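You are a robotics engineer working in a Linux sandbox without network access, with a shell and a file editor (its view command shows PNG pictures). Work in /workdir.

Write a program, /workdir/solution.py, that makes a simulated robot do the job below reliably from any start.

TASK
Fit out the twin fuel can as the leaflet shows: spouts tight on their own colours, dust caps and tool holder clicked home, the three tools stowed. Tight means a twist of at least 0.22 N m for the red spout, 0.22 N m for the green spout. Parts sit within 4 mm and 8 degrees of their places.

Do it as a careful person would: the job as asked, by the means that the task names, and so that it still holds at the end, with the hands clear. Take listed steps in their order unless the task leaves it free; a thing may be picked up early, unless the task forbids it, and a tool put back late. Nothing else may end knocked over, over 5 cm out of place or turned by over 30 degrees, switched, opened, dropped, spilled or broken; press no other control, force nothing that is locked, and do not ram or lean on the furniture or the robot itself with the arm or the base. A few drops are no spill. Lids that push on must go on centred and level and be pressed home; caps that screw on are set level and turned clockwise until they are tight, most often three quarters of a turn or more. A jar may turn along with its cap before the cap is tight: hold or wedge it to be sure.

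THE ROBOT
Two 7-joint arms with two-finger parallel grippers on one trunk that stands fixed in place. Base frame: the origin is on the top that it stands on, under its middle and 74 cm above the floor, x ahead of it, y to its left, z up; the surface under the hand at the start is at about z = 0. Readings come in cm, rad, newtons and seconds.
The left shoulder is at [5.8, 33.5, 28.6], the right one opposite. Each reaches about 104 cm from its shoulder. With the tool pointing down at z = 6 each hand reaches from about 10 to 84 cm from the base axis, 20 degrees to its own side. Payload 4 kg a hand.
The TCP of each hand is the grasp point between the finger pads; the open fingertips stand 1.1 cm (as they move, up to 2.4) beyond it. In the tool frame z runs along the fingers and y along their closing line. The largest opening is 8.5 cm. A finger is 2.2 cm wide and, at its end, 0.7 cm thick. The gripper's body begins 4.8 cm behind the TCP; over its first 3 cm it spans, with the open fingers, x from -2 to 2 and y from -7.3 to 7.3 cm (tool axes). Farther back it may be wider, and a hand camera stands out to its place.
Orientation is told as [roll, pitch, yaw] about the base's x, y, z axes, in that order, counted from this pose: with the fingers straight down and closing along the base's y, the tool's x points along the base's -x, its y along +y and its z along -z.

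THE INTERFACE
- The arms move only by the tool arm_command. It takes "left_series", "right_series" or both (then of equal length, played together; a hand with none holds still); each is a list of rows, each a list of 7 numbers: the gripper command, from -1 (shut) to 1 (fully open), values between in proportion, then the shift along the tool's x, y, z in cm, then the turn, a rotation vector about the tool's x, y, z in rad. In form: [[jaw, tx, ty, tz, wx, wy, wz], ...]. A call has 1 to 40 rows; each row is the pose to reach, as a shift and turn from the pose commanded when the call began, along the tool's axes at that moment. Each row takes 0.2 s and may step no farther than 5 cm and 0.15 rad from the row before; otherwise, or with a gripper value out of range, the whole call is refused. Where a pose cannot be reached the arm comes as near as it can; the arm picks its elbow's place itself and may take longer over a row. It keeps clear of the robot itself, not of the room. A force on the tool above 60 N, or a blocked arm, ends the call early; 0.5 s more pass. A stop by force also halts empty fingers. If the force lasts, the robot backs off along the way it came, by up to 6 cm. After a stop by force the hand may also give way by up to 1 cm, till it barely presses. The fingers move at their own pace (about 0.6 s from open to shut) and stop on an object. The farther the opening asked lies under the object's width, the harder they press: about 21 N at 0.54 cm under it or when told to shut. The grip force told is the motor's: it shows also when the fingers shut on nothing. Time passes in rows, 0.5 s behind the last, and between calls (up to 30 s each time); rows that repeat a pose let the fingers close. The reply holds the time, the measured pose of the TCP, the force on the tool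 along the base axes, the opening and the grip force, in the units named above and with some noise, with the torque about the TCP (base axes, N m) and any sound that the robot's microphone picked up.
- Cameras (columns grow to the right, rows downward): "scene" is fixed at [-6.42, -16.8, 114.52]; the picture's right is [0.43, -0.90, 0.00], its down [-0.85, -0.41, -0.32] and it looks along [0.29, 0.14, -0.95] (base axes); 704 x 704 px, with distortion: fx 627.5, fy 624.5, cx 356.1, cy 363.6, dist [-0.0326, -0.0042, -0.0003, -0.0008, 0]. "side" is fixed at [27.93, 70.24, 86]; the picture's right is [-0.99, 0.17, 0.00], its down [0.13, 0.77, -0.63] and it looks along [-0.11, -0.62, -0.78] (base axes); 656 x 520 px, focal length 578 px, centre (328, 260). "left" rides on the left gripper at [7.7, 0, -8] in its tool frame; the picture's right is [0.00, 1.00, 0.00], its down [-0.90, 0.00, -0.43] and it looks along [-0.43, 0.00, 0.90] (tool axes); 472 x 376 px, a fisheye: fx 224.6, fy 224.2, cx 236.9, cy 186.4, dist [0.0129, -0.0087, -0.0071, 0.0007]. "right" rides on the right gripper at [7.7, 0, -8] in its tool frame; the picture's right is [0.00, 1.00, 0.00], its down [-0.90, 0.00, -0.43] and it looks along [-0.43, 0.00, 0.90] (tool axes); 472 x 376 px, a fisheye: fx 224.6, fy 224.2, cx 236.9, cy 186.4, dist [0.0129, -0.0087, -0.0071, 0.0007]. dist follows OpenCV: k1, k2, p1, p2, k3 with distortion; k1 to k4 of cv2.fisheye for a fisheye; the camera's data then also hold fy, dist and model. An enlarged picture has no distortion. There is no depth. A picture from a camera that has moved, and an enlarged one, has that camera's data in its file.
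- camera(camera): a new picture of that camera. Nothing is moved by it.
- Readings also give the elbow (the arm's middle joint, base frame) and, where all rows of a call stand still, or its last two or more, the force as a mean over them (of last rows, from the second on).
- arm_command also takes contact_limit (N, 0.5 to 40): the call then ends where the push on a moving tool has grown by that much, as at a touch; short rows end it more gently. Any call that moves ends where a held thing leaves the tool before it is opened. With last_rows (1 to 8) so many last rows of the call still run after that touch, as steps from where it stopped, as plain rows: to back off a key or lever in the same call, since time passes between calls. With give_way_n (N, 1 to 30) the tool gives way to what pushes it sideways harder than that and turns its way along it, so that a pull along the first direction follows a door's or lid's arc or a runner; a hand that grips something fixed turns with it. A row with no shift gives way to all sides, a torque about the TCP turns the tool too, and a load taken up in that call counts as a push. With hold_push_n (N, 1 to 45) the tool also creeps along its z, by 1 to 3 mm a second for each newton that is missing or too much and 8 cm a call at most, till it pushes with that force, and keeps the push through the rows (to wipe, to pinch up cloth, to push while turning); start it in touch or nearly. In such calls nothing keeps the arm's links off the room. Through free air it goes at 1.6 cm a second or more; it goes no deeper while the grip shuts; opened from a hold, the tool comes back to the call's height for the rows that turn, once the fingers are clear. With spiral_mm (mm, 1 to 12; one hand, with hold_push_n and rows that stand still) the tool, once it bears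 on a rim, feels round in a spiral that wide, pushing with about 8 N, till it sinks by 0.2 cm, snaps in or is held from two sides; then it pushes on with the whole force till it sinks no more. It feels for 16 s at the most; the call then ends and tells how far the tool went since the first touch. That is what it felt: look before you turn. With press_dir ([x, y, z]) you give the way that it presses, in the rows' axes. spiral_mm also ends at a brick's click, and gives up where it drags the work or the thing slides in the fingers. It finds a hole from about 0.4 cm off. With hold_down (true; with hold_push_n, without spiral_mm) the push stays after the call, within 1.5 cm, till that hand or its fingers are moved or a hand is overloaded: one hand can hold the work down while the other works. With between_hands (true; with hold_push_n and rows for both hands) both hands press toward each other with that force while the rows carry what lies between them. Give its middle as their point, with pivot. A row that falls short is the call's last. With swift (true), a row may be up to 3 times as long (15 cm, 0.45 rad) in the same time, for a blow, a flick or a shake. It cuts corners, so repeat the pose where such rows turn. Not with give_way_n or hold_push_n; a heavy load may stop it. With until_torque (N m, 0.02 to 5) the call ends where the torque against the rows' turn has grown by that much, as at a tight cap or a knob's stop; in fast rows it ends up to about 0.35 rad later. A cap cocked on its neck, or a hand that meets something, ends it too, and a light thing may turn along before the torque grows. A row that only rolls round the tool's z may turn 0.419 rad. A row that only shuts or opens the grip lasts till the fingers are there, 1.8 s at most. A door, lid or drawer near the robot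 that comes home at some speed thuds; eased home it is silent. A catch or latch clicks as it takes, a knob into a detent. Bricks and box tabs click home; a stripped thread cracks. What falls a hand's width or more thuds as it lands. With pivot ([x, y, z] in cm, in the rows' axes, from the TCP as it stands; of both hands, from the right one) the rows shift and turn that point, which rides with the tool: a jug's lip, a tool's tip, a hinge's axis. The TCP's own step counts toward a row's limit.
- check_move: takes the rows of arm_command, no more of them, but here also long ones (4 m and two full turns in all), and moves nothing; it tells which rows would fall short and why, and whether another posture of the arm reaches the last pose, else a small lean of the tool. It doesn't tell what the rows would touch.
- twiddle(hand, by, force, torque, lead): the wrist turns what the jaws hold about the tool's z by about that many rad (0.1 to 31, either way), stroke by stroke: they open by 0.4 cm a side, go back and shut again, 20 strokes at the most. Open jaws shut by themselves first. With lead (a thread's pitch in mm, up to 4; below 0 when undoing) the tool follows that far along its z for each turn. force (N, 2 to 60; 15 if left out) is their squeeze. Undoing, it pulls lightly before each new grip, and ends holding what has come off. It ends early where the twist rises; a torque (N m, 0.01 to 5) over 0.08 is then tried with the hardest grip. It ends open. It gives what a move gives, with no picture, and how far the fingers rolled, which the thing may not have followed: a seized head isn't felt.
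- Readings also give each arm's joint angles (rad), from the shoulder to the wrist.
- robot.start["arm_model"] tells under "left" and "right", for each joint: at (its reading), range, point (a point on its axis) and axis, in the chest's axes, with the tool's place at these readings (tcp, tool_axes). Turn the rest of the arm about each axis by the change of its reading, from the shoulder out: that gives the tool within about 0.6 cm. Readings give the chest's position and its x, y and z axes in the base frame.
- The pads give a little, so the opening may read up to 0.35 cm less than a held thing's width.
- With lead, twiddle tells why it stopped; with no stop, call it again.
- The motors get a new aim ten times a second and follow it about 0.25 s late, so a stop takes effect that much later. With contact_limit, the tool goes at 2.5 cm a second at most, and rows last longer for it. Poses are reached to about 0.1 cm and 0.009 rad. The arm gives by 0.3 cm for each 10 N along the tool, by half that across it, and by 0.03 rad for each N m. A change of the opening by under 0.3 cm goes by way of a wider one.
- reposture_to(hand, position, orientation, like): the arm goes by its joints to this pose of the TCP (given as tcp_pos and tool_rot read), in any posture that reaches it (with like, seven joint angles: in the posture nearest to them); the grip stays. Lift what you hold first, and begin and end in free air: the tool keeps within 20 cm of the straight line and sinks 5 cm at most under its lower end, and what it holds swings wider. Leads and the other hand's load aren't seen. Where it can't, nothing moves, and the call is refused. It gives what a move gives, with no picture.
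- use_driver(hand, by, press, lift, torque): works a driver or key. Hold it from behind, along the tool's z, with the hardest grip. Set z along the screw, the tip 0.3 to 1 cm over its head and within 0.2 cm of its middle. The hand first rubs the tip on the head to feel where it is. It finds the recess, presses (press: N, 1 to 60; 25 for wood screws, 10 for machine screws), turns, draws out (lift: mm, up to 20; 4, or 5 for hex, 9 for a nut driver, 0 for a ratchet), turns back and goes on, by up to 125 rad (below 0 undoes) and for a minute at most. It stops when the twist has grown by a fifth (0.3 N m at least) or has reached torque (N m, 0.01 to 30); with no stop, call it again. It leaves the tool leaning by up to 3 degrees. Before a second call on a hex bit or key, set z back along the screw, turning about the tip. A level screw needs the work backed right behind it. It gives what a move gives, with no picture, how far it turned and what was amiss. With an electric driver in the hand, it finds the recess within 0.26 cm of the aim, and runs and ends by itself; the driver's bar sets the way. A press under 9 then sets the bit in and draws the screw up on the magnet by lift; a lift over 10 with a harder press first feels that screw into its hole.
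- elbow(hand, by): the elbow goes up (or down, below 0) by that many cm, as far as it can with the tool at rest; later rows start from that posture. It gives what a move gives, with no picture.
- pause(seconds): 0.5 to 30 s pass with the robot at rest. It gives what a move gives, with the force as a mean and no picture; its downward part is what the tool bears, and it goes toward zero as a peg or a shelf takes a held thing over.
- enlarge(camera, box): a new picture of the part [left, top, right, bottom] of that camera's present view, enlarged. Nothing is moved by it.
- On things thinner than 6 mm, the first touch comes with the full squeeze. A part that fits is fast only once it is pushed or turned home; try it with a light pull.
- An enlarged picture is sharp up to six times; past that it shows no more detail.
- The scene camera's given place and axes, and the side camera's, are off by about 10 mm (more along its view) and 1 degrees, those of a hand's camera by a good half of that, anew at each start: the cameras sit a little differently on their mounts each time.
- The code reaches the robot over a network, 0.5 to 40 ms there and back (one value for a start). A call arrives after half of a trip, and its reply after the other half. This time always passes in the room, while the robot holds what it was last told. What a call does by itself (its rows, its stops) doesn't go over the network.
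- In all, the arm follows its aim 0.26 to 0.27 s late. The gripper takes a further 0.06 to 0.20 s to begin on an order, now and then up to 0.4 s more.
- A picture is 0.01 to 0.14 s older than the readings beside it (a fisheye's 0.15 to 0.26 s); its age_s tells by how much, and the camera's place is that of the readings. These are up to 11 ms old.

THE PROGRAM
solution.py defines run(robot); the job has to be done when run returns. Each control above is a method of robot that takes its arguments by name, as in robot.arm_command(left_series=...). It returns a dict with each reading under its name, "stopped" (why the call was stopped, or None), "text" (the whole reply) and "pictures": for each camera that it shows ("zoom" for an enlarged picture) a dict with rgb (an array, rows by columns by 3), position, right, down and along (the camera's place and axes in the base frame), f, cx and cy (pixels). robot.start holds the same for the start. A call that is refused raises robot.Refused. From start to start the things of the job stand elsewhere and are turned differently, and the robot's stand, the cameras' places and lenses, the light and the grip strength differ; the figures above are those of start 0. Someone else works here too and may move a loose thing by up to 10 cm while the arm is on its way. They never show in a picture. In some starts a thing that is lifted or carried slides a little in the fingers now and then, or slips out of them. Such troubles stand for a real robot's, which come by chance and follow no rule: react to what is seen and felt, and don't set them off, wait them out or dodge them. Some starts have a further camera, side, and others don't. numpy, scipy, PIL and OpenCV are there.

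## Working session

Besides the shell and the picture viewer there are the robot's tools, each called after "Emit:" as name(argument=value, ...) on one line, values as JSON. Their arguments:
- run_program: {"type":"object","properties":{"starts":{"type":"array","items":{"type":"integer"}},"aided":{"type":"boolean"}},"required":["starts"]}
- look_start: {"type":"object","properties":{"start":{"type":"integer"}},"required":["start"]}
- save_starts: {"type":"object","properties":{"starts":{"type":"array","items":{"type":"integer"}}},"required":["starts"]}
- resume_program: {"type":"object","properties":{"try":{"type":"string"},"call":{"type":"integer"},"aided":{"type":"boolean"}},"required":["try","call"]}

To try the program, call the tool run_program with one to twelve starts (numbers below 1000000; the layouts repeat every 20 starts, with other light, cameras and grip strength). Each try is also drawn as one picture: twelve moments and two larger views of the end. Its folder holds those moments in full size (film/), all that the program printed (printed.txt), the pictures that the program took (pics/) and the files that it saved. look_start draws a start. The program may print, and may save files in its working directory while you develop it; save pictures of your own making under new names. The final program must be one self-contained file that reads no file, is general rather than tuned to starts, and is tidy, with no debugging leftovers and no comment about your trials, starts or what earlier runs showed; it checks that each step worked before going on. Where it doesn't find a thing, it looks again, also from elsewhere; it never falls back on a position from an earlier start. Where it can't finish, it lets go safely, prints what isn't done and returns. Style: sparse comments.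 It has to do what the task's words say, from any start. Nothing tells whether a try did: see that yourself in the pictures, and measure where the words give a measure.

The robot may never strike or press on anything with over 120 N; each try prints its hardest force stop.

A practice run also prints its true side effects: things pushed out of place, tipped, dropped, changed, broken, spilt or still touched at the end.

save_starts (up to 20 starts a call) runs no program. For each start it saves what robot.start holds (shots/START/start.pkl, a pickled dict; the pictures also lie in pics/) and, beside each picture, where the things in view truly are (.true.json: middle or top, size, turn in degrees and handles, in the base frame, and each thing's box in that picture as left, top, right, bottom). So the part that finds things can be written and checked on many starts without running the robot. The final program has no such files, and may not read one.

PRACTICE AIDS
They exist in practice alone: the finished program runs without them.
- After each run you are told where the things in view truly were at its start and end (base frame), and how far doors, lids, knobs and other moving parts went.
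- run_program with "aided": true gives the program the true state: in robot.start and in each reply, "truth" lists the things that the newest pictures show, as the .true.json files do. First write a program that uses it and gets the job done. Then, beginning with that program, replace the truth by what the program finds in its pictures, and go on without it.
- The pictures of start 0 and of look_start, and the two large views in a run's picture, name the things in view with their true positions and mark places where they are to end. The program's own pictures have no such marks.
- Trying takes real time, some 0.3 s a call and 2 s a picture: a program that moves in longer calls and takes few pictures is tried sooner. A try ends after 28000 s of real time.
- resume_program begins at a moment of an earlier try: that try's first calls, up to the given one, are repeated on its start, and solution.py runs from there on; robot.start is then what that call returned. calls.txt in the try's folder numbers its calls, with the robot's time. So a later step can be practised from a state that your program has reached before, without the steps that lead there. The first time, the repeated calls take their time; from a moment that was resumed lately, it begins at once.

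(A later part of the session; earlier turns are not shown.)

```bash
cd /workdir && wc -l src/*.py dev/*.py && cat src/10_geometry.py src/20_shapes.py
```

```text
   129 src/10_geometry.py
   273 src/20_shapes.py
   163 src/30_arms.py
   356 src/40_vision.py
   234 src/50_hands.py
   145 src/60_plans.py
   261 src/65_scout.py
   566 src/70_job.py
    85 dev/base.py
     5 dev/build.py
   133 dev/debug.py
    10 dev/e1.py
    14 dev/e2.py
    15 dev/e3.py
    18 dev/e4.py
    37 dev/feas.py
    12 dev/feas2.py
     9 dev/feas3.py
    17 dev/ik.py
     5 dev/lib.py
    87 dev/meas.py
    77 dev/mock.py
     9 dev/mont.py
    63 dev/phys.py
    30 dev/rec.py
     6 dev/recs.py
    14 dev/scan.py
    24 dev/shapefit.py
    19 dev/t1.py
    14 dev/t2.py
     7 dev/t3.py
    13 dev/t4.py
    28 dev/t5.py
    10 dev/t6.py
    30 dev/t7.py
     9 dev/t7s.py
    10 dev/t8.py
    18 dev/t9.py
    12 dev/truth.py
    31 dev/vis.py
    25 dev/world.py
  3023 total
"""Fits out the twin fuel can in the leaflet's order: sealing rings, strainers,
spouts, dust caps, tool holder, tools. Lengths are in cm, poses are 4 x 4."""
import functools
import itertools

import cv2
import numpy as np
from scipy.ndimage import gaussian_filter1d
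from scipy.spatial.transform import Rotation

DOWN = np.diag([-1.0, 1.0, -1.0, 1.0])
inv = np.linalg.inv
norm = np.linalg.norm


class Trouble(Exception):
    """A step did not go as planned."""


class Refusal(Trouble):
    """The robot refused a call."""


class NoWay(Trouble):
    """An arm finds no free way to a posture."""


class Slipped(Trouble):
    """The thing is no longer in the fingers."""


# ---------------------------------------------------------------- geometry

def shift(x=0.0, y=0.0, z=0.0):
    x, y, z = np.broadcast_arrays(x, y, z)
    pose = np.tile(np.eye(4), x.shape + (1, 1))
    pose[..., :3, 3] = np.stack([x, y, z], -1)
    return pose


def turn(axis, angle):
    angle = np.asarray(angle, float)
    i, j = {"x": (1, 2), "y": (2, 0), "z": (0, 1)}[axis]
    pose = np.tile(np.eye(4), angle.shape + (1, 1))
    pose[..., i, i] = pose[..., j, j] = np.cos(angle)
    pose[..., j, i] = np.sin(angle)
    pose[..., i, j] = -np.sin(angle)
    return pose


def motion(vector):
    """Pose from a shift and a rotation vector, six numbers."""
    vector = np.asarray(vector, float)
    pose = shift(vector[..., 0], vector[..., 1], vector[..., 2])
    rotation = Rotation.from_rotvec(vector[..., 3:].reshape(-1, 3)).as_matrix()
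    pose[..., :3, :3] = rotation.reshape(vector.shape[:-1] + (3, 3))
    return pose


def vector_of(pose):
    return np.r_[pose[:3, 3], Rotation.from_matrix(pose[:3, :3]).as_rotvec()]


def compose(*stacks):
    """Every product of one pose from each stack."""
    return functools.reduce(lambda a, b: (a[:, None] @ b).reshape(-1, 4, 4), stacks)


def carry(pose, points):
    """Points (n, 3) through one pose or a stack of poses."""
    return points @ np.swapaxes(pose[..., :3, :3], -1, -2) + pose[..., None, :3, 3]


def angle_between(a, b):
    return np.arccos(np.clip(np.dot(a, b) / norm(a) / norm(b), -1, 1))


def tilt_of(pose):
    return np.arccos(np.clip(pose[2, 2], -1, 1))


def wrap(angle):
    return (angle + np.pi) % (2 * np.pi) - np.pi


def ring_of(count):
    return np.arange(count) * 2 * np.pi / count


def grid(*axes):
    return np.stack(np.meshgrid(*axes, indexing="ij"), -1).reshape(-1, len(axes))


def span(reach, step):
    count = int(round(reach / step))
    return np.arange(-count, count + 1) * step


def aligned(pose, goal):
    """The goal's place and z axis, reached from pose by the least turn."""
    axis = np.cross(pose[:3, 2], goal[:3, 2])
    angle = angle_between(pose[:3, 2], goal[:3, 2])
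    result = motion(np.r_[0, 0, 0, axis / max(norm(axis), 1e-9) * angle]) @ pose
    result[:3, 3] = goal[:3, 3]
    return result


def block(x, y, z, radius=0.0):
    """A solid: centre, half sizes and the radius of its upright corners."""
    low, high = np.array([x, y, z], float).T
    return np.r_[(low + high) / 2, (high - low) / 2 - [radius, radius, 0], radius]


def post(radius, z, x=0.0, y=0.0):
    return block((x - radius, x + radius), (y - radius, y + radius), z, radius)


def solid_distance(solids, points):
    """Signed distance from points (..., 3) to the nearest of the solids."""
    best = np.full(points.shape[:-1], np.inf)
    for solid in solids:
        x, y, z = np.moveaxis(np.abs(points - solid[:3]) - solid[3:6], -1, 0)
        flat = np.hypot(np.maximum(x, 0), np.maximum(y, 0)) + np.minimum(np.maximum(x, y), 0)
        flat -= solid[6]
        outside = np.hypot(np.maximum(flat, 0), np.maximum(z, 0))
        best = np.minimum(best, outside + np.minimum(np.maximum(flat, z), 0))
    return best


# ---------------------------------------------------------------- shapes

def circle(radius, z, x=0.0, y=0.0, step=0.22):
    """An edge is a list of rows: a point and the edge's direction there."""
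    a = ring_of(max(16, int(2 * np.pi * radius / step)))
    return np.c_[x + radius * np.cos(a), y + radius * np.sin(a), z + 0 * a,
                 -np.sin(a), np.cos(a), 0 * a]


def line(start, end, step=0.22):
    start, along = np.array(start, float), np.subtract(end, start)
    count = max(2, int(norm(along) / step))
    share = (np.arange(count)[:, None] + 0.5) / count
    return np.c_[start + share * along, np.tile(along / norm(along), (count, 1))]


def polyline(corners, step=0.22):
    return np.vstack([line(a, b, step) for a, b in zip(corners, corners[1:])])


def rectangle(x, y, z, step=0.22):
    return polyline([(x[i], y[j], z) for i, j in ((0, 0), (1, 0), (1, 1), (0, 1), (0, 0))], step)


def carry_edges(pose, rows):
    return np.c_[carry(pose, rows[:, :3]), rows[:, 3:] @ pose[:3, :3].T]


def flanks(low, high, eye, step):
    """Outline of a cone about z, given by two (radius, z), as seen from eye."""
    (r0, z0), (r1, z1) = low, high
    cosine = (r0 + (r1 - r0) / (z1 - z0) * (eye[2] - z0)) / max(np.hypot(*eye[:2]), 1e-6)
    if abs(cosine) > 0.9:
        return np.zeros((0, 6))
    sides = np.arctan2(eye[1], eye[0]) + np.array([1, -1]) * np.arccos(cosine)
    return np.vstack([line((r0 * np.cos(a), r0 * np.sin(a), z0),
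                           (r1 * np.cos(a), r1 * np.sin(a), z1), step) for a in sides])


def rod(start, end, radius):
    """A cylinder as a cone with its own frame."""
    along = np.subtract(end, start)
    mount = shift(*start) @ turn("z", np.arctan2(along[1], along[0]))
    mount = mount @ turn("y", angle_between(along, (0, 0, 1)))
    return (radius, 0), (radius, norm(along)), mount, 0.4 if norm(along) > 3 else 0.2


def hull_of(solid):
    rim = solid[6] * np.c_[np.cos(ring_of(12)), np.sin(ring_of(12)), np.zeros(12)]
    return (solid[:3] + solid[3:6] * grid(*[(-1, 1)] * 3)[:, None] + rim).reshape(-1, 3)


class Shape:
    """Solids for keeping clear of a thing, edges for finding it in pictures."""

    def __init__(self, solids, edges=(), cones=(), body=None, profile=()):
        self.solids = np.array(solids)
        self.fixed_edges = np.vstack([np.zeros((0, 6)), *edges])
        self.outline = np.vstack([self.fixed_edges, *(circle(*each) for each in profile)])[:, :3]
        self.cones = cones
        self.body = body
        self.round = bool(profile)
        reach = self.solids[:, 3:6] + np.outer(self.solids[:, 6], [1, 1, 0])
        self.low = (self.solids[:, :3] - reach).min(0)
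        self.high = (self.solids[:, :3] + reach).max(0)
        self.middle = (self.low + self.high) / 2
        self.corners = grid(*zip(self.low, self.high))
        self.hulls = [hull_of(solid) for solid in self.solids]

    def edges(self, eye):
        rows = [self.fixed_edges]
        for low, high, mount, step in self.cones:
            rows.append(carry_edges(mount, flanks(low, high, carry(inv(mount), eye[None])[0], step)))
        return np.vstack(rows)

    def contains(self, points):
        if self.body:
            return self.body(points)
        return solid_distance(self.solids, points) < -0.015

    def balls(self):
        """Balls (x, y, z, radius) that cover the solids."""
        balls = []
        for solid in self.solids:
            half = solid[3:6] + [solid[6], solid[6], 0]
            radius = np.clip(half.min(), 0.6, 1.6)
            inner = np.maximum(half - radius, 0)
            axes = [np.linspace(-h, h, int(np.ceil(1.5 * h / radius)) + 1) for h in inner]
            centres = grid(*axes) + solid[:3]
            centres = centres[solid_distance([solid], centres) < 0.1 - 0.6 * min(radius, half.min())]
            balls.append(np.c_[centres, np.full(len(centres), 1.1 * radius)])
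        return np.vstack(balls)


def lathe(profile, circles, solids, bore=0.0, skip=(), steps=(0.22, 0.22)):
    """A turned part from its outer profile of (radius, z)."""
    radii, heights = np.array(profile, float).T

    def body(points):
        radius = np.hypot(points[..., 0], points[..., 1])
        outer = np.interp(points[..., 2], heights, radii, left=0, right=0)
        return (radius < outer - 0.015) & (radius > bore + 0.015)

    cones = [(a, b, np.eye(4), steps[1]) for a, b in zip(profile, profile[1:])
             if b[1] - a[1] > 0.5 and a not in skip]
    return Shape(solids, [circle(*c, step=steps[0]) for c in circles], cones, body, profile)


HALVES = {"red": (-13.24, 1.655), "green": (4.51, 13.22)}
NECK_X = {"red": -9.2, "green": 9.2}
FLANGE_TOP, NECK_TOP, RAIL_TOP = 16.7, 19.2, 15.2
HOLDER_SEAT = shift(0, -9.6, 8.5)
HOLDER_TOP = 9.8


def can_shape():
    side, top, round_ = 6.74, 16.0, 1.34
    solids = [block(x, (-side, side), (0, top), round_) for x in HALVES.values()]
    solids += [block((-3.3, 4.85), (-6.93, 5), (1, 15.1)),
               block((-4.8, 4.2), (1.1, 3.1), (15, 21.6), 0.9),
               block((-1.5, 1.5), (-7.93, -7.58), (8.5, 14.2)),
               block((-1.0, 1.0), (-7.93, -7.58), (8.5, RAIL_TOP)),
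               block((-2.2, 2.2), (-8.6, -6.9), (7.75, 8.5))]
    edges = [polyline([(-1.5, -7.93, 8.5), (-1.5, -7.93, 14.2), (-1.03, -7.93, RAIL_TOP),
                       (1.03, -7.93, RAIL_TOP), (1.5, -7.93, 14.2), (1.5, -7.93, 8.5)]),
             line((-1, -7.6, RAIL_TOP), (1, -7.6, RAIL_TOP)),
             line((-3.2, -6.93, 15.1), (4.7, -6.93, 15.1))]
    cones, cores, bores = [], [], []
    y, z = side - round_, top - round_
    for low, high in np.add(list(HALVES.values()), (round_, -round_)):
        cores.append(block((low, high), (-y, y), (0, z)))
        rim = [(low, -y, z), (high, -y, z), (high, y, z), (low, y, z)]
        for corner, following in zip(rim, rim[1:] + rim):
            cones += [rod(corner, following, round_), rod(corner, (*corner[:2], 4), round_)]
    for x in NECK_X.values():
        solids += [post(2.75, (16, FLANGE_TOP), x), post(1.87, (16, NECK_TOP), x)]
        bores.append(post(1.6, (16, NECK_TOP + 1), x))
        edges += [circle(r, z, x) for r, z in
                  ((1.6, NECK_TOP), (1.85, NECK_TOP), (2.75, FLANGE_TOP), (2.75, 16))]
        cones.append(rod((x, 0, 17.4), (x, 0, 18.8), 1.95))

    def body(points):
        inner = np.minimum(solid_distance(cores, points) - round_, solid_distance(solids[2:], points))
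        return (inner < -0.015) & (solid_distance(bores, points) > 0.015)

    return Shape(solids, edges, cones, body)


def holder_shape():
    top = HOLDER_TOP
    solids = [block((-6, 6), (-1.59, 1.59), (0, top))]
    edges = [rectangle((-6, 6), (-1.59, 1.59), top), rectangle((-6, 6), (-1.59, 1.59), 0, 0.4),
             rectangle((-2.74, 2.74), (-1.17, 1.17), top),
             circle(0.75, top, -4.5), circle(1.13, top, 4.5)]
    for side in (-1, 1):
        solids.append(block(sorted((side, 2 * side)), (1.5, 2.48), (0, 6.93)))
        edges += [line((6 * side, y, 0), (6 * side, y, top), 0.3) for y in (-1.59, 1.59)]
        edges += [line((x * side, 2.48, 0), (x * side, 2.48, 6.93), 0.4) for x in (0.97, 2.0)]
        edges.append(polyline([(2 * side, 1.6, 6.93), (2 * side, 2.48, 6.93), (side, 2.48, 6.93)]))
    return Shape(solids, edges)


def wedge_shape():
    heights, halves = (0, 8, 11), (0.14, 1.07, 1.07)
    edges = [polyline([(x, side * y, z) for y, z in zip(halves, heights)])
             for x in (-2.59, 2.59) for side in (-1, 1)]
    edges += [rectangle((-2.59, 2.59), (-y, y), z) for y, z in ((0.14, 0), (1.07, 11))]

    def body(points):
        half = np.interp(points[..., 2], heights, halves, left=0, right=0)
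        return (np.abs(points[..., 0]) < 2.57) & (np.abs(points[..., 1]) < half - 0.015)

    return Shape([block((-2.6, 2.6), (-0.6, 0.6), (0, 4)),
                  block((-2.6, 2.6), (-1.1, 1.1), (4, 11))], edges, body=body)


SPANNER_HEAD = 15.05


def spanner_shape():
    across = shift(z=SPANNER_HEAD) @ turn("y", np.pi / 2)
    edges = [polyline([(0.35, 0, 2.1), (0.4, 0, 1.3), (0.3, 0, 0), (-0.3, 0, 0),
                       (-0.4, 0, 1.3), (-0.35, 0, 2.1)], 0.12)]
    for radius, x in ((1.02, -3.4), (1.02, -1.0), (0.87, 0.7), (0.87, 2.45)):
        edges.append(carry_edges(across, circle(radius, x)))
    cones = [rod((0, 0, 2.1), (0, 0, 14.2), 0.35),
             rod((-3.4, 0, SPANNER_HEAD), (-1.0, 0, SPANNER_HEAD), 1.02),
             rod((0.7, 0, SPANNER_HEAD), (2.45, 0, SPANNER_HEAD), 0.87)]

    def body(points):
        x, y, z = np.moveaxis(points, -1, 0)
        socket = np.interp(x, (-3.4, -1.0, -0.9, 0.6, 0.7, 2.45),
                           (1.0, 1.0, 0.8, 0.8, 0.85, 0.85), left=0, right=0)
        shaft = (np.hypot(x, y) < 0.33) & (z > 2.1) & (z < SPANNER_HEAD)
        return shaft | (np.hypot(y, z - SPANNER_HEAD) < socket)

    return Shape([post(0.4, (0, 14)), block((-3.4, 2.45), (-1.1, 1.1), (14, 16.1))],
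                 edges, cones, body)


def tray_shape(x, y, height, rests):
    """A tray of half sizes x and y; its y runs away from the robot."""
    solids = [block((-x, x), (-y, y), (0, 0.4)), *rests]
    for side in (-1, 1):
        solids.append(block((-x, x), sorted((side * y, side * (y - 0.5))), (0, height)))
        solids.append(block(sorted((side * x, side * (x - 0.5))), (-y, y), (0, height)))
    edges = [line((1.5 - x, side * y, height), (x - 1.5, side * y, height), 0.8) for side in (-1, 1)]
    edges += [line((side * x, 1.5 - y, height), (side * x, y - 1.5, height), 0.8) for side in (-1, 1)]
    return Shape(solids, edges)


def leaflet_shape():
    solids = [block((-21, 21), (0.58 * z - 9.7, 9.7), (0, z + 2.65)) for z in np.arange(10) * 2.65]
    edges = [line((-21, y, z), (21, y, z), 1.0)
             for y, z in ((-9.6, 0.3), (-5.1, 8.9), (-0.5, 16.4), (5.6, 26.5))]
    edges += [line((x, -9.6, 0.3), (x, 5.6, 26.5), 0.6) for x in (-21, 21)]
    return Shape(solids, edges, body=lambda points: points[..., 1] > 0.58 * points[..., 2] - 9)


WALL = Shape([block((-150, 150), (0, 30), (0, 29)), block((-150, 150), (-4, 30), (26, 29)),
              block((-150, 150), (4, 30), (0, 150))],
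             [line((-40, y, z), (10, y, z), 1.0) for y, z in ((-0.1, 0), (-4.03, 26), (-4.03, 29))])
LEAFLET = leaflet_shape()
CAN = can_shape()
HOLDER = holder_shape()
WEDGE = wedge_shape()
SPANNER = spanner_shape()
RING = lathe([(2.6, 0), (2.6, 0.6)], [(r, z) for r in (2.08, 2.595) for z in (0.02, 0.58)],
             [post(2.6, (0, 0.6))], bore=2.08)
STRAINER = lathe([(1.25, 0), (1.4, 2.84), (1.9, 2.85), (1.9, 3.57)],
                 [(1.9, 2.85), (1.9, 3.56), (1.337, 3.6)],
                 [post(1.4, (0, 2.85)), post(1.9, (2.85, 3.6))], skip=[(1.25, 0)])
SPOUT = lathe([(2.45, 0), (2.45, 3.05), (1.05, 4.92), (0.95, 8.15), (1.25, 8.16), (1.25, 8.45),
               (0.85, 8.46), (0.85, 9.85), (0.7, 10)],
              [(2.45, 0), (2.44, 3.07), (1.25, 8.16), (1.25, 8.45), (0.85, 9.85), (0.55, 10)],
              [post(2.5, (0, 3.6)), post(1.7, (3.6, 4.6)), post(1.2, (4.6, 8.45)),
               post(0.85, (8.45, 10))])
CAP = lathe([(1.25, 0), (1.25, 2), (1.05, 2.2)], [(0.88, 0), (1.25, 0), (1.25, 2), (1.05, 2.2)],
            [post(1.25, (0, 2.2))])
CRAYON = lathe(*[[(0.5, 0), (0.785, 0.4), (0.785, 10.4), (0.7, 10.5)]] * 2,
               [post(0.8, (0, 10.5))], steps=(0.13, 0.3))
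BLUE_TRAY = tray_shape(10, 14.5, 1.2, [
    block((x - 2.9, x + 2.9), (y - 0.25, y + 0.25), (0, 1.2))
    for x in (-4.2, 4.2) for y in (-10.05, -7.75)])
TOOL_TRAY = tray_shape(12.3, 14.5, 1.6, [
    block((-8.6, -4.6), (-1.4, -0.8), (0, 1.2)),
    *(block((-1.05, 1.45), (y - 0.35, y + 0.35), (0, 2)) for y in (-10.05, -4.35)),
    *(block((4, 9.2), (y - 0.3, y + 0.3), (0, 1.4)) for y in (-10.15, -4.3))])


class Thing:
    """Something on the table. A fitted part has a seat on the can and rides with it."""

    def __init__(self, name, shape, colour=None, pose=None):
        self.name, self.shape, self.colour, self.pose = name, shape, colour, pose
        self.seat = self.last_place = None
        self.riders = []

    def put(self, pose):
        if self.pose is not None:
            self.last_place = self.middle()
        self.pose = pose
        for rider in self.riders:
            rider.put(None if pose is None else pose @ rider.seat)

    def middle(self, pose=None):
        return carry(self.pose if pose is None else pose, self.shape.middle[None])[0]

    def edges(self, eye):
        rows = [self.shape.edges(eye)]
        for rider in self.riders:
            rows.append(carry_edges(rider.seat, rider.edges(carry(inv(rider.seat), eye[None])[0])))
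        return np.vstack(rows)
```

```bash
cd /workdir && cat src/30_arms.py src/40_vision.py
```

```text
# ---------------------------------------------------------------- arm model

UPPER_ARM, FOREARM, WRIST = 42.08, 31.43, 30.95
JOINT_LOW = np.array([-3.054, -2.199, -3.054, 0.035, -3.054, -2.042, -3.054])
JOINT_HIGH = np.array([3.054, 2.199, 3.054, 2.531, 3.054, 2.042, 3.054])
SWIVELS = span(1.4, 0.35)
OPEN = 8.5


def spin(axis, angle):
    return turn(axis, angle)[..., :3, :3]


def shoulder_of(side):
    return np.array([6.0, 33.0 * side, 28.57])


def forward(side, joints):
    """Elbow, wrist and tool pose at these joint angles."""
    q = np.moveaxis(joints, -1, 0)
    upper = spin("z", -side * q[0]) @ spin("y", q[1])
    fore = upper @ spin("z", side * q[2]) @ spin("y", q[3])
    elbow = shoulder_of(side) + upper @ [0, 1.18 * side, UPPER_ARM]
    wrist = elbow + fore @ [0, -1.3 * side, FOREARM]
    tool = turn("z", side * q[6] + np.pi)
    tool[..., :3, :3] = fore @ spin("z", side * q[4]) @ spin("y", q[5]) @ tool[..., :3, :3]
    tool[..., :3, 3] = wrist + WRIST * tool[..., :3, 2]
    return elbow, wrist, tool


def postures(side, poses):
    """Joint angles (pose, posture, 7) for each elbow place and branch; nan where too far."""
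    aim = (poses[:, :3, 3] - WRIST * poses[:, :3, 2] - shoulder_of(side))[:, None]
    swivel = SWIVELS[:, None]
    found = []
    for flip in (1, -1):
        wrist = aim
        for _ in range(3):
            reach = norm(wrist, axis=-1, keepdims=True)
            out = wrist / reach
            up = [0, 0, 1] - out * out[..., 2:]
            up /= norm(up, axis=-1, keepdims=True)
            cosine = (reach ** 2 - UPPER_ARM ** 2 - FOREARM ** 2) / (2 * UPPER_ARM * FOREARM)
            bend = np.arccos(np.clip(cosine, -1, 1))
            rise = np.arctan2(FOREARM * np.sin(bend), UPPER_ARM + FOREARM * np.cos(bend))
            link = np.cos(rise) * out + np.sin(rise) * (
                np.cos(swivel) * up + np.sin(swivel) * np.cross(out, up))
            first = np.arctan2(flip * link[..., 1], flip * link[..., 0])
            second = flip * np.arccos(np.clip(link[..., 2], -1, 1))
            upper = spin("z", first) @ spin("y", second)
            rest = np.einsum("...ji,...j->...i", upper, wrist - UPPER_ARM * link)
            third = np.arctan2(rest[..., 1], rest[..., 0])
            fore = upper @ spin("z", third) @ spin("y", bend[..., 0])
            wrist = aim - side * (1.18 * upper[..., 1] - 1.3 * fore[..., 1])
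        m = np.swapaxes(fore, -1, -2) @ poses[:, None, :3, :3]
        for sign in (1, -1):
            found.append(np.stack([
                -side * first, second, side * third, bend[..., 0],
                side * np.arctan2(sign * m[..., 1, 2], sign * m[..., 0, 2]),
                sign * np.arccos(np.clip(m[..., 2, 2], -1, 1)),
                side * np.arctan2(-sign * m[..., 2, 1], sign * m[..., 2, 0])], -1))
    return np.concatenate(found, 1)


def strain(side, joints):
    """How awkward the postures given by postures() are; inf at a joint's limit."""
    slack = np.minimum(joints - JOINT_LOW, JOINT_HIGH - joints)
    slack[..., 3] = np.minimum(slack[..., 3], joints[..., 3] - 0.3)
    cost = 8 * (np.maximum(0.45 - slack, 0) ** 2).sum(-1)
    cost += 4 * np.maximum(0.35 - np.abs(joints[..., 5]), 0) ** 2
    cost += 0.5 * np.tile(side * SWIVELS + 0.25, 4) ** 2
    cost += 0.3 * (joints[..., 1] < 0) + 0.3 * (joints[..., 5] < 0)
    return np.where(slack.min(-1) > 0.08, cost, np.inf)


def fingertip(gap):
    """How far the fingertips stand beyond the TCP."""
    return np.sqrt(32.66 - (gap / 2 - 0.6) ** 2) - 3.28


def finger_balls(gap):
    tip, pad = fingertip(gap), gap / 2
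    joint = np.array([0, pad + 2.5, tip - 5.3, 1.4])
    knuckle = np.array([0, 5.7 + 0.8 * gap / OPEN, -6.55 - 2.65 * gap / OPEN, 1.4])
    balls = [(x, pad + 0.35, tip - 0.35, 0.35) for x in (-0.72, -0.25, 0.25, 0.72)]
    balls += [(x, pad + 0.68, tip - back, 0.68) for x in (-0.45, 0.45) for back in (1.1, 2, 2.9)]
    balls += [(x, pad + 1.0, tip - 4.3, 1.0) for x in (-0.9, 0.9)]
    balls = np.array(balls + [joint, (joint + knuckle) / 2, knuckle])
    return np.vstack([balls, balls * [1, -1, 1, 1]])


PALM_BALLS = np.array([(0, y, -7.0, 2.2) for y in (-2.6, 0, 2.6)])
HOUSING_BALLS = np.array(
    [(0, 0, -10.5, 4.4), (0, 0, -14.5, 4.6), (-4.0, 0, -10.5, 2.8), (8.4, 0, -10.2, 3.0),
     (5.0, 0, -10.8, 2.2), (4.8, -2.5, -15.2, 3.3), (4.8, 2.5, -15.2, 3.3)]
    + [(0, 0, -back, 5.6) for back in (19, 23, 27)])


def gripper_balls(gap):
    return np.vstack([finger_balls(gap), PALM_BALLS, HOUSING_BALLS])


def placed(poses, balls):
    centres = carry(poses, balls[:, :3])
    return np.concatenate([centres, np.broadcast_to(balls[:, 3:], centres.shape[:-1] + (1,))], -1)


def link_balls(start, end, shares, radius):
    centres = start[..., None, :] + np.array(shares)[:, None] * (end - start)[..., None, :]
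    return np.concatenate([centres, np.full(centres.shape[:-1] + (1,), radius)], -1)


def arm_balls(side, joints):
    """Balls over the upper arm and the forearm, and the tool's pose."""
    elbow, wrist, tool = forward(side, joints)
    return (link_balls(shoulder_of(side), elbow, np.linspace(0.4, 1, 6), 6.5),
            link_balls(elbow, wrist, np.linspace(0.15, 1, 7), 6.2), tool)


def gap_between(a, b):
    """Least distance between two sets of balls (..., n, 4) and (..., m, 4)."""
    squares = ((a[..., :, None, :3] ** 2).sum(-1) + (b[..., None, :, :3] ** 2).sum(-1)
               - 2 * a[..., :3] @ np.swapaxes(b[..., :3], -1, -2))
    distance = np.sqrt(np.maximum(squares, 0)) - a[..., :, None, 3] - b[..., None, :, 3]
    return distance.min((-1, -2))


TRUNK = Shape([post(5.2, (0, 5.5)), post(4, (0, 9)), block((-14, 7.8), (-3, 3), (8.5, 11.4)),
               *(post(3, (z, z + 6), 2 - 0.36 * z) for z in range(11, 55, 6)),
               block((-35, -2), (-14, 14), (55, 90)),
               post(5.5, (0, 34), 6, 33), post(5.5, (0, 34), 6, -33)])
TRAVEL_FLOOR = 10.0
UNSEEN = Shape([block((12, 100), (-70, 70), (0, 22)), block((56, 100), (-70, 70), (0, 29)),
                block((65, 100), (-70, 70), (0, 150))])


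class Room:
    """What stands where, and how far balls keep from it."""

    def __init__(self):
        self.trunk = Thing("trunk", TRUNK, pose=np.eye(4))
        self.things = [self.trunk]

    def add(self, *description):
        self.things.append(Thing(*description))
        return self.things[-1]

    def placed(self, without=()):
        return [thing for thing in self.things if thing.pose is not None and thing not in without]

    def clearance(self, balls, without=(), horizon=4.0, floor=0.0):
        centres, radii = balls[..., :3], balls[..., 3]
        x, y, z = np.moveaxis(centres, -1, 0)
        free = np.minimum.reduce([z - floor, x + 30, 85 - np.abs(y)]) - radii
        for thing in self.placed(without):
            shape = thing.shape
            local = (centres - thing.pose[:3, 3]) @ thing.pose[:3, :3]
            outside = np.maximum(shape.low - local, local - shape.high).max(-1)
            near = outside - radii < np.minimum(free, horizon)
            if near.any():
                distance = solid_distance(shape.solids, local[near]) - radii[near]
                free[near] = np.minimum(free[near], distance)
        return np.minimum(free.min(-1), horizon)
# ---------------------------------------------------------------- pictures

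def camera_pose(picture):
    u, _, vt = np.linalg.svd(np.c_[picture["right"], picture["down"], picture["along"]])
    pose = shift(*picture["position"])
    pose[:3, :3] = u @ vt
    return pose


class Lens:
    """A hand's fisheye camera; error is how far it sits off its given place on the tool."""

    def __init__(self, picture):
        self.size = picture["rgb"].shape[1::-1]
        self.focal = np.array([picture["f"], picture["fy"]])
        self.centre = np.array([picture["cx"], picture["cy"]])
        self.dist = np.array(picture["dist"])
        self.nominal = None
        self.error = np.zeros(6)

    def pose(self):
        return self.nominal @ motion(self.error)

    def pixels(self, points):
        local = carry(inv(self.pose()), points)
        radius = np.maximum(norm(local[:, :2], axis=1), 1e-9)
        angle = np.minimum(np.arctan2(radius, local[:, 2]), 1.2)
        bent = angle * np.polyval(np.r_[self.dist[::-1], 1], angle ** 2)
        return self.centre + self.focal * local[:, :2] * (bent / radius)[:, None]


def sample(image, pixels):
    return cv2.remap(image, pixels.astype(np.float32), None, cv2.INTER_LINEAR)


def ramp(value, low, high):
    return np.clip((value - low) / (high - low), 0, 1)


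def edge_field(image, blur):
    """Direction of the edges as a doubled angle, of length near one at a clear edge."""
    image = cv2.GaussianBlur(image, (0, 0), blur)
    dx, dy = (cv2.Sobel(image, -1, *order) * ((blur + 0.5) / 3.2) for order in ((1, 0), (0, 1)))
    third = np.full((1, 3), 1 / 3)
    xx, yy, xy = (cv2.transform(a * b, third) for a, b in ((dx, dx), (dy, dy), (dx, dy)))
    return (np.dstack([xx - yy, 2 * xy]) / (xx + yy + 150)[..., None]).astype(np.float32)


class View:
    """An enlarged picture of a hand's camera."""

    def __init__(self, picture, lens, robot_balls, carried):
        self.image = cv2.GaussianBlur(picture["rgb"].astype(np.float32), (0, 0), 0.7)
        self.size = np.array(self.image.shape[1::-1])
        self.focal = picture["f"]
        self.centre = np.array([picture["cx"], picture["cy"]])
        self.given = camera_pose(picture)
        self.lens, self.robot_balls, self.carried = lens, robot_balls, carried

    def pose(self):
        return self.given @ motion(self.lens.error)

    def eye(self):
        return self.pose()[:3, 3]

    def pixels(self, points, camera=None):
        camera = self.pose() if camera is None else camera
        local = (points - camera[:3, 3]) @ camera[:3, :3]
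        return self.centre + self.focal * local[..., :2] / np.maximum(local[..., 2:], 0.5)

    def inside(self, pixels):
        return ((pixels > 4) & (pixels < self.size - 5)).all(-1)

    def scale(self, points):
        """Pixels to the cm at these points."""
        camera = self.pose()
        return self.focal / np.maximum((points - camera[:3, 3]) @ camera[:3, 2], 0.5)

    def normals(self, poses, rows):
        """Where the rows of an edge lie in the picture, and the direction across them."""
        pixels = self.pixels(carry(poses, rows[:, :3]))
        along = self.pixels(carry(poses, rows[:, :3] + 0.01 * rows[:, 3:])) - pixels
        along /= norm(along, axis=-1, keepdims=True) + 1e-9
        return pixels, along[..., ::-1] * [1, -1]

    def tint(self, colour):
        """How much each pixel looks like the colour, 0 to 1."""
        levels = self.image.reshape(-1, 3)[::7]
        dull = levels[np.ptp(levels, axis=1) < 0.3 * levels.max(1)]
        grey = np.median(dull if len(dull) > 500 else levels, 0) + 1
        red, green, blue = np.moveaxis((self.image + 4) / (grey + 4), -1, 0)
        most, least = np.maximum.reduce([red, green, blue]), np.minimum.reduce([red, green, blue])
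        patch = np.ones((int(self.focal / 14) | 1,) * 2)
        if colour == "red":
            value = ramp(1 - green / red, 0.15, 0.4) * ramp((green - blue) / red, 0.22, 0.12)
        elif colour == "green":
            value = ramp(1 - np.maximum(red, blue) / green, 0.04, 0.16)
        elif colour == "blue":
            value = ramp(1 - red / blue, 0.15, 0.4) * ramp(1 - green / blue, 0.03, 0.15)
        elif colour == "orange":
            value = np.maximum(ramp(green / red, 0.9, 0.8) * ramp((green - blue) / red, 0.08, 0.16),
                               ramp(blue / green, 0.76, 0.66) * ramp(red / green, 0.85, 0.93))
        elif colour == "beige":
            value = ramp(1 - blue / red, 0.08, 0.16) * ramp(green / red, 0.8, 0.88)
        elif colour == "white":
            value = ramp(least / cv2.morphologyEx(least, cv2.MORPH_OPEN, patch), 1.1, 1.5)
        else:
            value = ramp(most / cv2.morphologyEx(most, cv2.MORPH_CLOSE, patch), 0.85, 0.55)
        return value.astype(np.float32)

    def open_pixels(self, things):
        """One where neither the robot nor these things are in the picture."""
        mask = np.ones(self.size[::-1], np.float32)
        camera = self.pose()
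        poses = {thing: thing.pose for thing in things} | self.carried
        hulls = [carry(pose, corners) for thing, pose in poses.items() for corners in thing.shape.hulls]
        hulls += [ball[:3] + ball[3] * BALL for ball in self.robot_balls]
        for points in hulls:
            points = points[(points - camera[:3, 3]) @ camera[:3, 2] > 1]
            if len(points):
                pixels = np.clip(self.pixels(points, camera), -3000, 3000)
                cv2.fillConvexPoly(mask, cv2.convexHull(np.rint(pixels).astype(np.int32)), 0)
        return cv2.erode(mask, np.ones((3, 3)))

    def nearest_edges(self, pixels, normals, reach):
        """How far along each normal an edge lies, and how clear it is."""
        steps = span(reach + 3, 0.5)
        lines = pixels[:, None] + normals[:, None] * steps[:, None]
        along = (normals[:, ::-1] * [1, -1])[:, None]
        strips = np.array([sample(self.image, lines + k * along) for k in (-2, -1, 0, 1, 2)])
        slope = norm(gaussian_filter1d(strips.mean(0), 1.3, axis=1, order=1), axis=2)
        before, here, after = slope[:, :-2], slope[:, 1:-1], slope[:, 2:]
        peak = (here > before) & (here >= after) & (np.abs(steps[1:-1]) <= reach)
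        worth = peak * here / (here + 4) * np.exp(-(steps[1:-1] / reach) ** 2)
        best = np.arange(len(pixels)), worth.argmax(1)
        before, here, after = before[best], here[best], after[best]
        offset = steps[1:-1][best[1]] + 0.25 * (before - after) / (before - 2 * here + after - 1e-6)
        askew = norm(gaussian_filter1d(strips[4] - strips[0], 1.3, axis=1)[:, 1:-1][best], axis=1)
        clear = peak[best] * ramp(here, 0.7, 2.5) * ramp(askew / (8 * here + 1e-6), 0.9, 0.5)
        return np.where(peak[best], offset, 0), clear


# ---------------------------------------------------------------- finding

BALL = np.array([p / norm(p) for p in grid(*[(-1, 0, 1)] * 3) if p.any()])
SIGHT = np.r_[np.arange(0.1, 1.5, 0.08), np.arange(1.5, 6, 0.25), np.arange(6, 30, 0.6)]


def in_sight(points, eye, poses):
    """Which of the points the eye sees past the things at their poses."""
    length = norm(eye - points, axis=1, keepdims=True)
    ways = points[:, None] + (eye - points)[:, None] * np.minimum(SIGHT / length, 1)[..., None]
    seen = np.ones(len(points), bool)
    for thing, pose in poses.items():
        local = carry(inv(pose), ways)
        near = ((local > thing.shape.low) & (local < thing.shape.high)).all(-1) & seen[:, None]
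        if near.any():
            near[near] = thing.shape.contains(local[near])
            seen &= ~near.any(1)
    return seen


def visible_edges(room, thing, pose, view):
    """Rows of the thing's edges that the view would show with the thing at this pose."""
    eye = view.eye()
    rows = thing.edges(carry(inv(pose), eye[None])[0])
    rows = rows[view.inside(view.pixels(carry(pose, rows[:, :3])))]
    points = carry(pose, rows[:, :3])
    length = norm(eye - points, axis=1, keepdims=True)
    rays = (eye - points) / length
    seen = np.abs(((rows[:, 3:] @ pose[:3, :3].T) * rays).sum(1)) < 0.97
    offsets = view.robot_balls[:, :3] - points[:, None]
    ahead = np.clip((offsets * rays[:, None]).sum(-1), 0, length)
    seen &= (norm(offsets - ahead[..., None] * rays[:, None], axis=-1)
             > view.robot_balls[:, 3] + 0.05).all(1)
    poses = {other: other.pose for other in room.placed() if other.shape is not UNSEEN}
    poses |= view.carried | {thing: pose} | {rider: pose @ rider.seat for rider in thing.riders}
    return rows[seen][in_sight(points[seen], eye, poses)]


def edge_scores(view, rows, poses, step, mask=1.0):
    """For each pose, the sum of how well the picture's edges agree with the rows."""
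    blur = 0.45 * step * np.median(view.scale(carry(poses[len(poses) // 2], rows[:, :3])))
    field = edge_field(view.image, float(np.clip(blur, 0.5, 8))) * np.atleast_3d(mask)
    scores = []
    for part in np.array_split(poses, len(poses) // 2000 + 1):
        pixels, normals = view.normals(part, rows)
        x, y = np.moveaxis(normals, -1, 0)
        values = sample(field, pixels)
        scores.append((values[..., 0] * (x * x - y * y) + values[..., 1] * 2 * x * y).sum(1))
    return np.concatenate(scores)


def favourite(room, thing, views, poses, step):
    """The pose that the edges favour; all lie within sight of the middle one."""
    scores = -1e-6 * np.abs(np.arange(len(poses)) - len(poses) // 2)
    for view in views:
        rows = visible_edges(room, thing, poses[len(poses) // 2], view)
        if len(rows) > 5:
            every = len(rows) // 120 + 1
            scores += every * edge_scores(view, rows[::every], poses, step)
    return poses[scores.argmax()]


def nudges(centre, reach, step, turns=(0.0,), lifts=(0.0,)):
    """Shifts, and turns about an upright axis through the centre."""
    x, y, z, yaw = grid(span(reach, step), span(reach, step), lifts, turns).T
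    return shift(*(centre + np.c_[x, y, z]).T) @ turn("z", yaw) @ shift(*-centre)


class Fit:
    """A thing's pose drawn onto the edges in the views, from a guess.

    spread is how far each of the six numbers of a motion in frame may stray from pose. With lens
    that lens is fitted too, helped by hints: the pose that each view alone suggests. support tells
    which share of the edges was found in place, doubt what stays unsure of the six numbers.
    """

    def __init__(self, room, thing, views, pose, frame, spread, guess=None, reach=0.3,
                 lens=None, hints=()):
        self.start, self.frame, self.lens = pose, frame, lens
        self.pose = pose if guess is None else guess
        self.spread = np.r_[spread, np.repeat([1.0, 0.015], 3) if lens else []]
        self.values = np.r_[vector_of(inv(frame) @ self.pose @ inv(pose) @ frame),
                            lens.error if lens else []]
        if hints:
            self.solve([self.hinted(room, thing, *pair) for pair in zip(views, hints)])
        for share in (1, 0.7, 0.5, 0.35, 0.2, 0.15):
            if share in (1, 0.35):
                rows = [visible_edges(room, thing, self.pose, view) for view in views]
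            self.solve([self.matched(*pair, share * reach) for pair in zip(views, rows)])
        matches = [self.matched(*pair, 0.06) for pair in zip(views, rows)]
        self.count = sum(map(len, rows))
        self.support = sum(match[-1].sum() for match in matches) / (self.count + 10)

    def hinted(self, room, thing, view, pose):
        rows = visible_edges(room, thing, pose, view)
        pixels, normals = view.normals(pose, rows)
        return view, rows, pixels, normals, np.full(len(rows), 8.0), np.ones(len(rows))

    def matched(self, view, rows, reach):
        pixels, normals = view.normals(self.pose, rows)
        if not len(rows):
            return view, rows, pixels, normals, np.ones(0), np.ones(0)
        scale = np.median(view.scale(carry(self.pose, rows[:, :3])))
        offset, clear = view.nearest_edges(pixels, normals, np.clip(reach * scale, 1.5, 30))
        noise = np.full(len(rows), np.hypot(0.4, (0.01 + 0.15 * reach) * scale))
        return view, rows, pixels + offset[:, None] * normals, normals, noise, clear

    def pose_at(self, values):
        return self.frame @ motion(values[:6]) @ inv(self.frame) @ self.start

    def misses(self, matches, values):
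        pose, result = self.pose_at(values), []
        for view, rows, pixels, normals, noise, _ in matches:
            camera = view.given @ motion(values[6:] if view.lens is self.lens else view.lens.error)
            miss = view.pixels(carry(pose, rows[:, :3]), camera) - pixels
            result.append((miss * normals).sum(1) / noise)
        return np.concatenate(result)

    def solve(self, matches):
        clear = np.concatenate([match[-1] for match in matches])
        misses = self.misses(matches, self.values)
        slopes = np.array([self.misses(matches, self.values + nudge) - misses
                           for nudge in 1e-4 * np.eye(len(self.values))]).T / 1e-4
        change = np.zeros(len(self.values))
        for width in (9, 4, 2, 2):
            weighted = slopes.T * 0.25 * clear / (1 + (misses + slopes @ change) ** 2 / width) ** 1.5
            normal = weighted @ slopes + np.diag(self.spread ** -2.0)
            change = -np.linalg.solve(normal, weighted @ misses + self.values / self.spread ** 2)
        self.values = self.values + change
        self.doubt = np.sqrt(np.diag(inv(normal)))[:6]
        self.pose = self.pose_at(self.values)
        if self.lens:
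            self.lens.error = self.values[6:]


CELL = 0.4
CELLS = np.dstack(np.meshgrid(38 + span(42, CELL), span(58, CELL), indexing="ij"))


class Hull:
    """Where in space wide views agree on a colour or on edges, layer by layer."""

    def __init__(self, views, hiding):
        self.views = views
        self.masks = [view.open_pixels(hiding) for view in views]
        self.tints, self.layers = {}, {}

    def layer(self, cue, z):
        """For each cell at this height the views' mean times a weight, and that weight."""
        if (cue, z) not in self.layers:
            points, total = np.dstack([CELLS, np.full(CELLS.shape[:2], z)]), 0
            for view, mask in zip(self.views, self.masks):
                pixels = view.pixels(points).astype(np.float32)
                if cue == "edges":
                    level = sample(view.image, cv2.resize(pixels, None, fx=2, fy=2))
                    values = cv2.resize(edge_field(level, 0.5), None, fx=0.5, fy=0.5)
                else:
                    if (cue, view) not in self.tints:
                        self.tints[cue, view] = view.tint(cue)
                    values = sample(self.tints[cue, view], pixels)
                total += np.dstack([values, np.ones_like(pixels[..., 0])]) * sample(mask, pixels)[..., None]
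            mean, weight = total[..., :-1] / (total[..., -1:] + 0.2), np.minimum(total[..., -1:], 2)
            self.layers[cue, z] = np.dstack([weight * (mean if cue == "edges" else mean ** 2), weight + 0.1])
        return self.layers[cue, z]

    def colour_scores(self, colour, shape, pose):
        """Agreement within the shape less that round it, with the pose shifted to each cell."""
        corners = carry(pose, shape.corners)
        axis = span(np.abs(corners[:, :2]).max() + 1.2, CELL)
        low, high = corners[:, 2].min(), corners[:, 2].max()
        count = int(np.clip((high - low) / 0.9, 1, 5))
        sums = 0
        for z in np.round(low + (np.arange(count) + 0.5) / count * (high - low), 1):
            points = carry(inv(pose), grid(axis, axis, [z]))
            inner = shape.contains(points).reshape(len(axis), -1).astype(np.float32)
            outer = cv2.dilate(inner, np.ones((5, 5))) - inner
            sums += np.array([cv2.filter2D(self.layer(colour, z), -1, kernel,
                                           borderType=cv2.BORDER_CONSTANT) for kernel in (inner, outer)])
        within, around = sums[..., 0] / (sums[..., 1] + 1)
        return within - around

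    def edge_scores(self, shape, pose):
        """Agreement with the level edges that the shape shows from above."""
        eye = carry(inv(pose), carry(pose, shape.middle[None]) + [0, 0, 50])[0]
        rows = shape.edges(eye)
        rays = (eye - rows[:, :3]) / norm(eye - rows[:, :3], axis=1, keepdims=True)
        rows = rows[~shape.contains(rows[:, None, :3] + rays[:, None] * SIGHT[:, None]).any(1)]
        rows = carry_edges(pose, rows)
        rows = rows[(np.abs(rows[:, 5]) < 0.5) & (rows[:, 2] > rows[:, 2].max() - 3)]
        margin = int(np.abs(rows[:, :2]).max() / CELL) + 2
        padded, total = {}, 0
        for x, y, z, along_x, along_y, _ in rows[::len(rows) // 70 + 1]:
            z = round(round(z / CELL) * CELL, 1)
            if z not in padded:
                padded[z] = np.pad(self.layer("edges", z), [(margin, margin)] * 2 + [(0, 0)])
            i, j = margin + round(x / CELL), margin + round(y / CELL)
            mix = np.float32([[along_x ** 2 - along_y ** 2, -2 * along_x * along_y, 0], [0, 0, 1]])
            total += cv2.transform(padded[z][i:i + len(CELLS), j:j + CELLS.shape[1]], mix)
        return total[..., 0] / (total[..., 1] + 0.3 * min(len(rows), 70))

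    def candidates(self, cues, poses, count):
        """The best few places by the cues, each a shape with a colour or "edges", and their scores."""
        scores = np.ones((len(poses), *CELLS.shape[:2]), np.float32)
        for score, pose in zip(scores, poses):
            for cue, shape in cues:
                value = (self.edge_scores(shape, pose) if cue == "edges"
                         else self.colour_scores(cue, shape, pose))
                score *= np.maximum(value, 0) ** (1 / len(cues))
        best, found = scores.max(0), []
        for _ in range(count):
            i, j = np.unravel_index(best.argmax(), best.shape)
            found.append((best[i, j], shift(*CELLS[i, j]) @ poses[scores[:, i, j].argmax()]))
            cv2.circle(best, (int(j), int(i)), 7, -1.0, -1)
        return found
```

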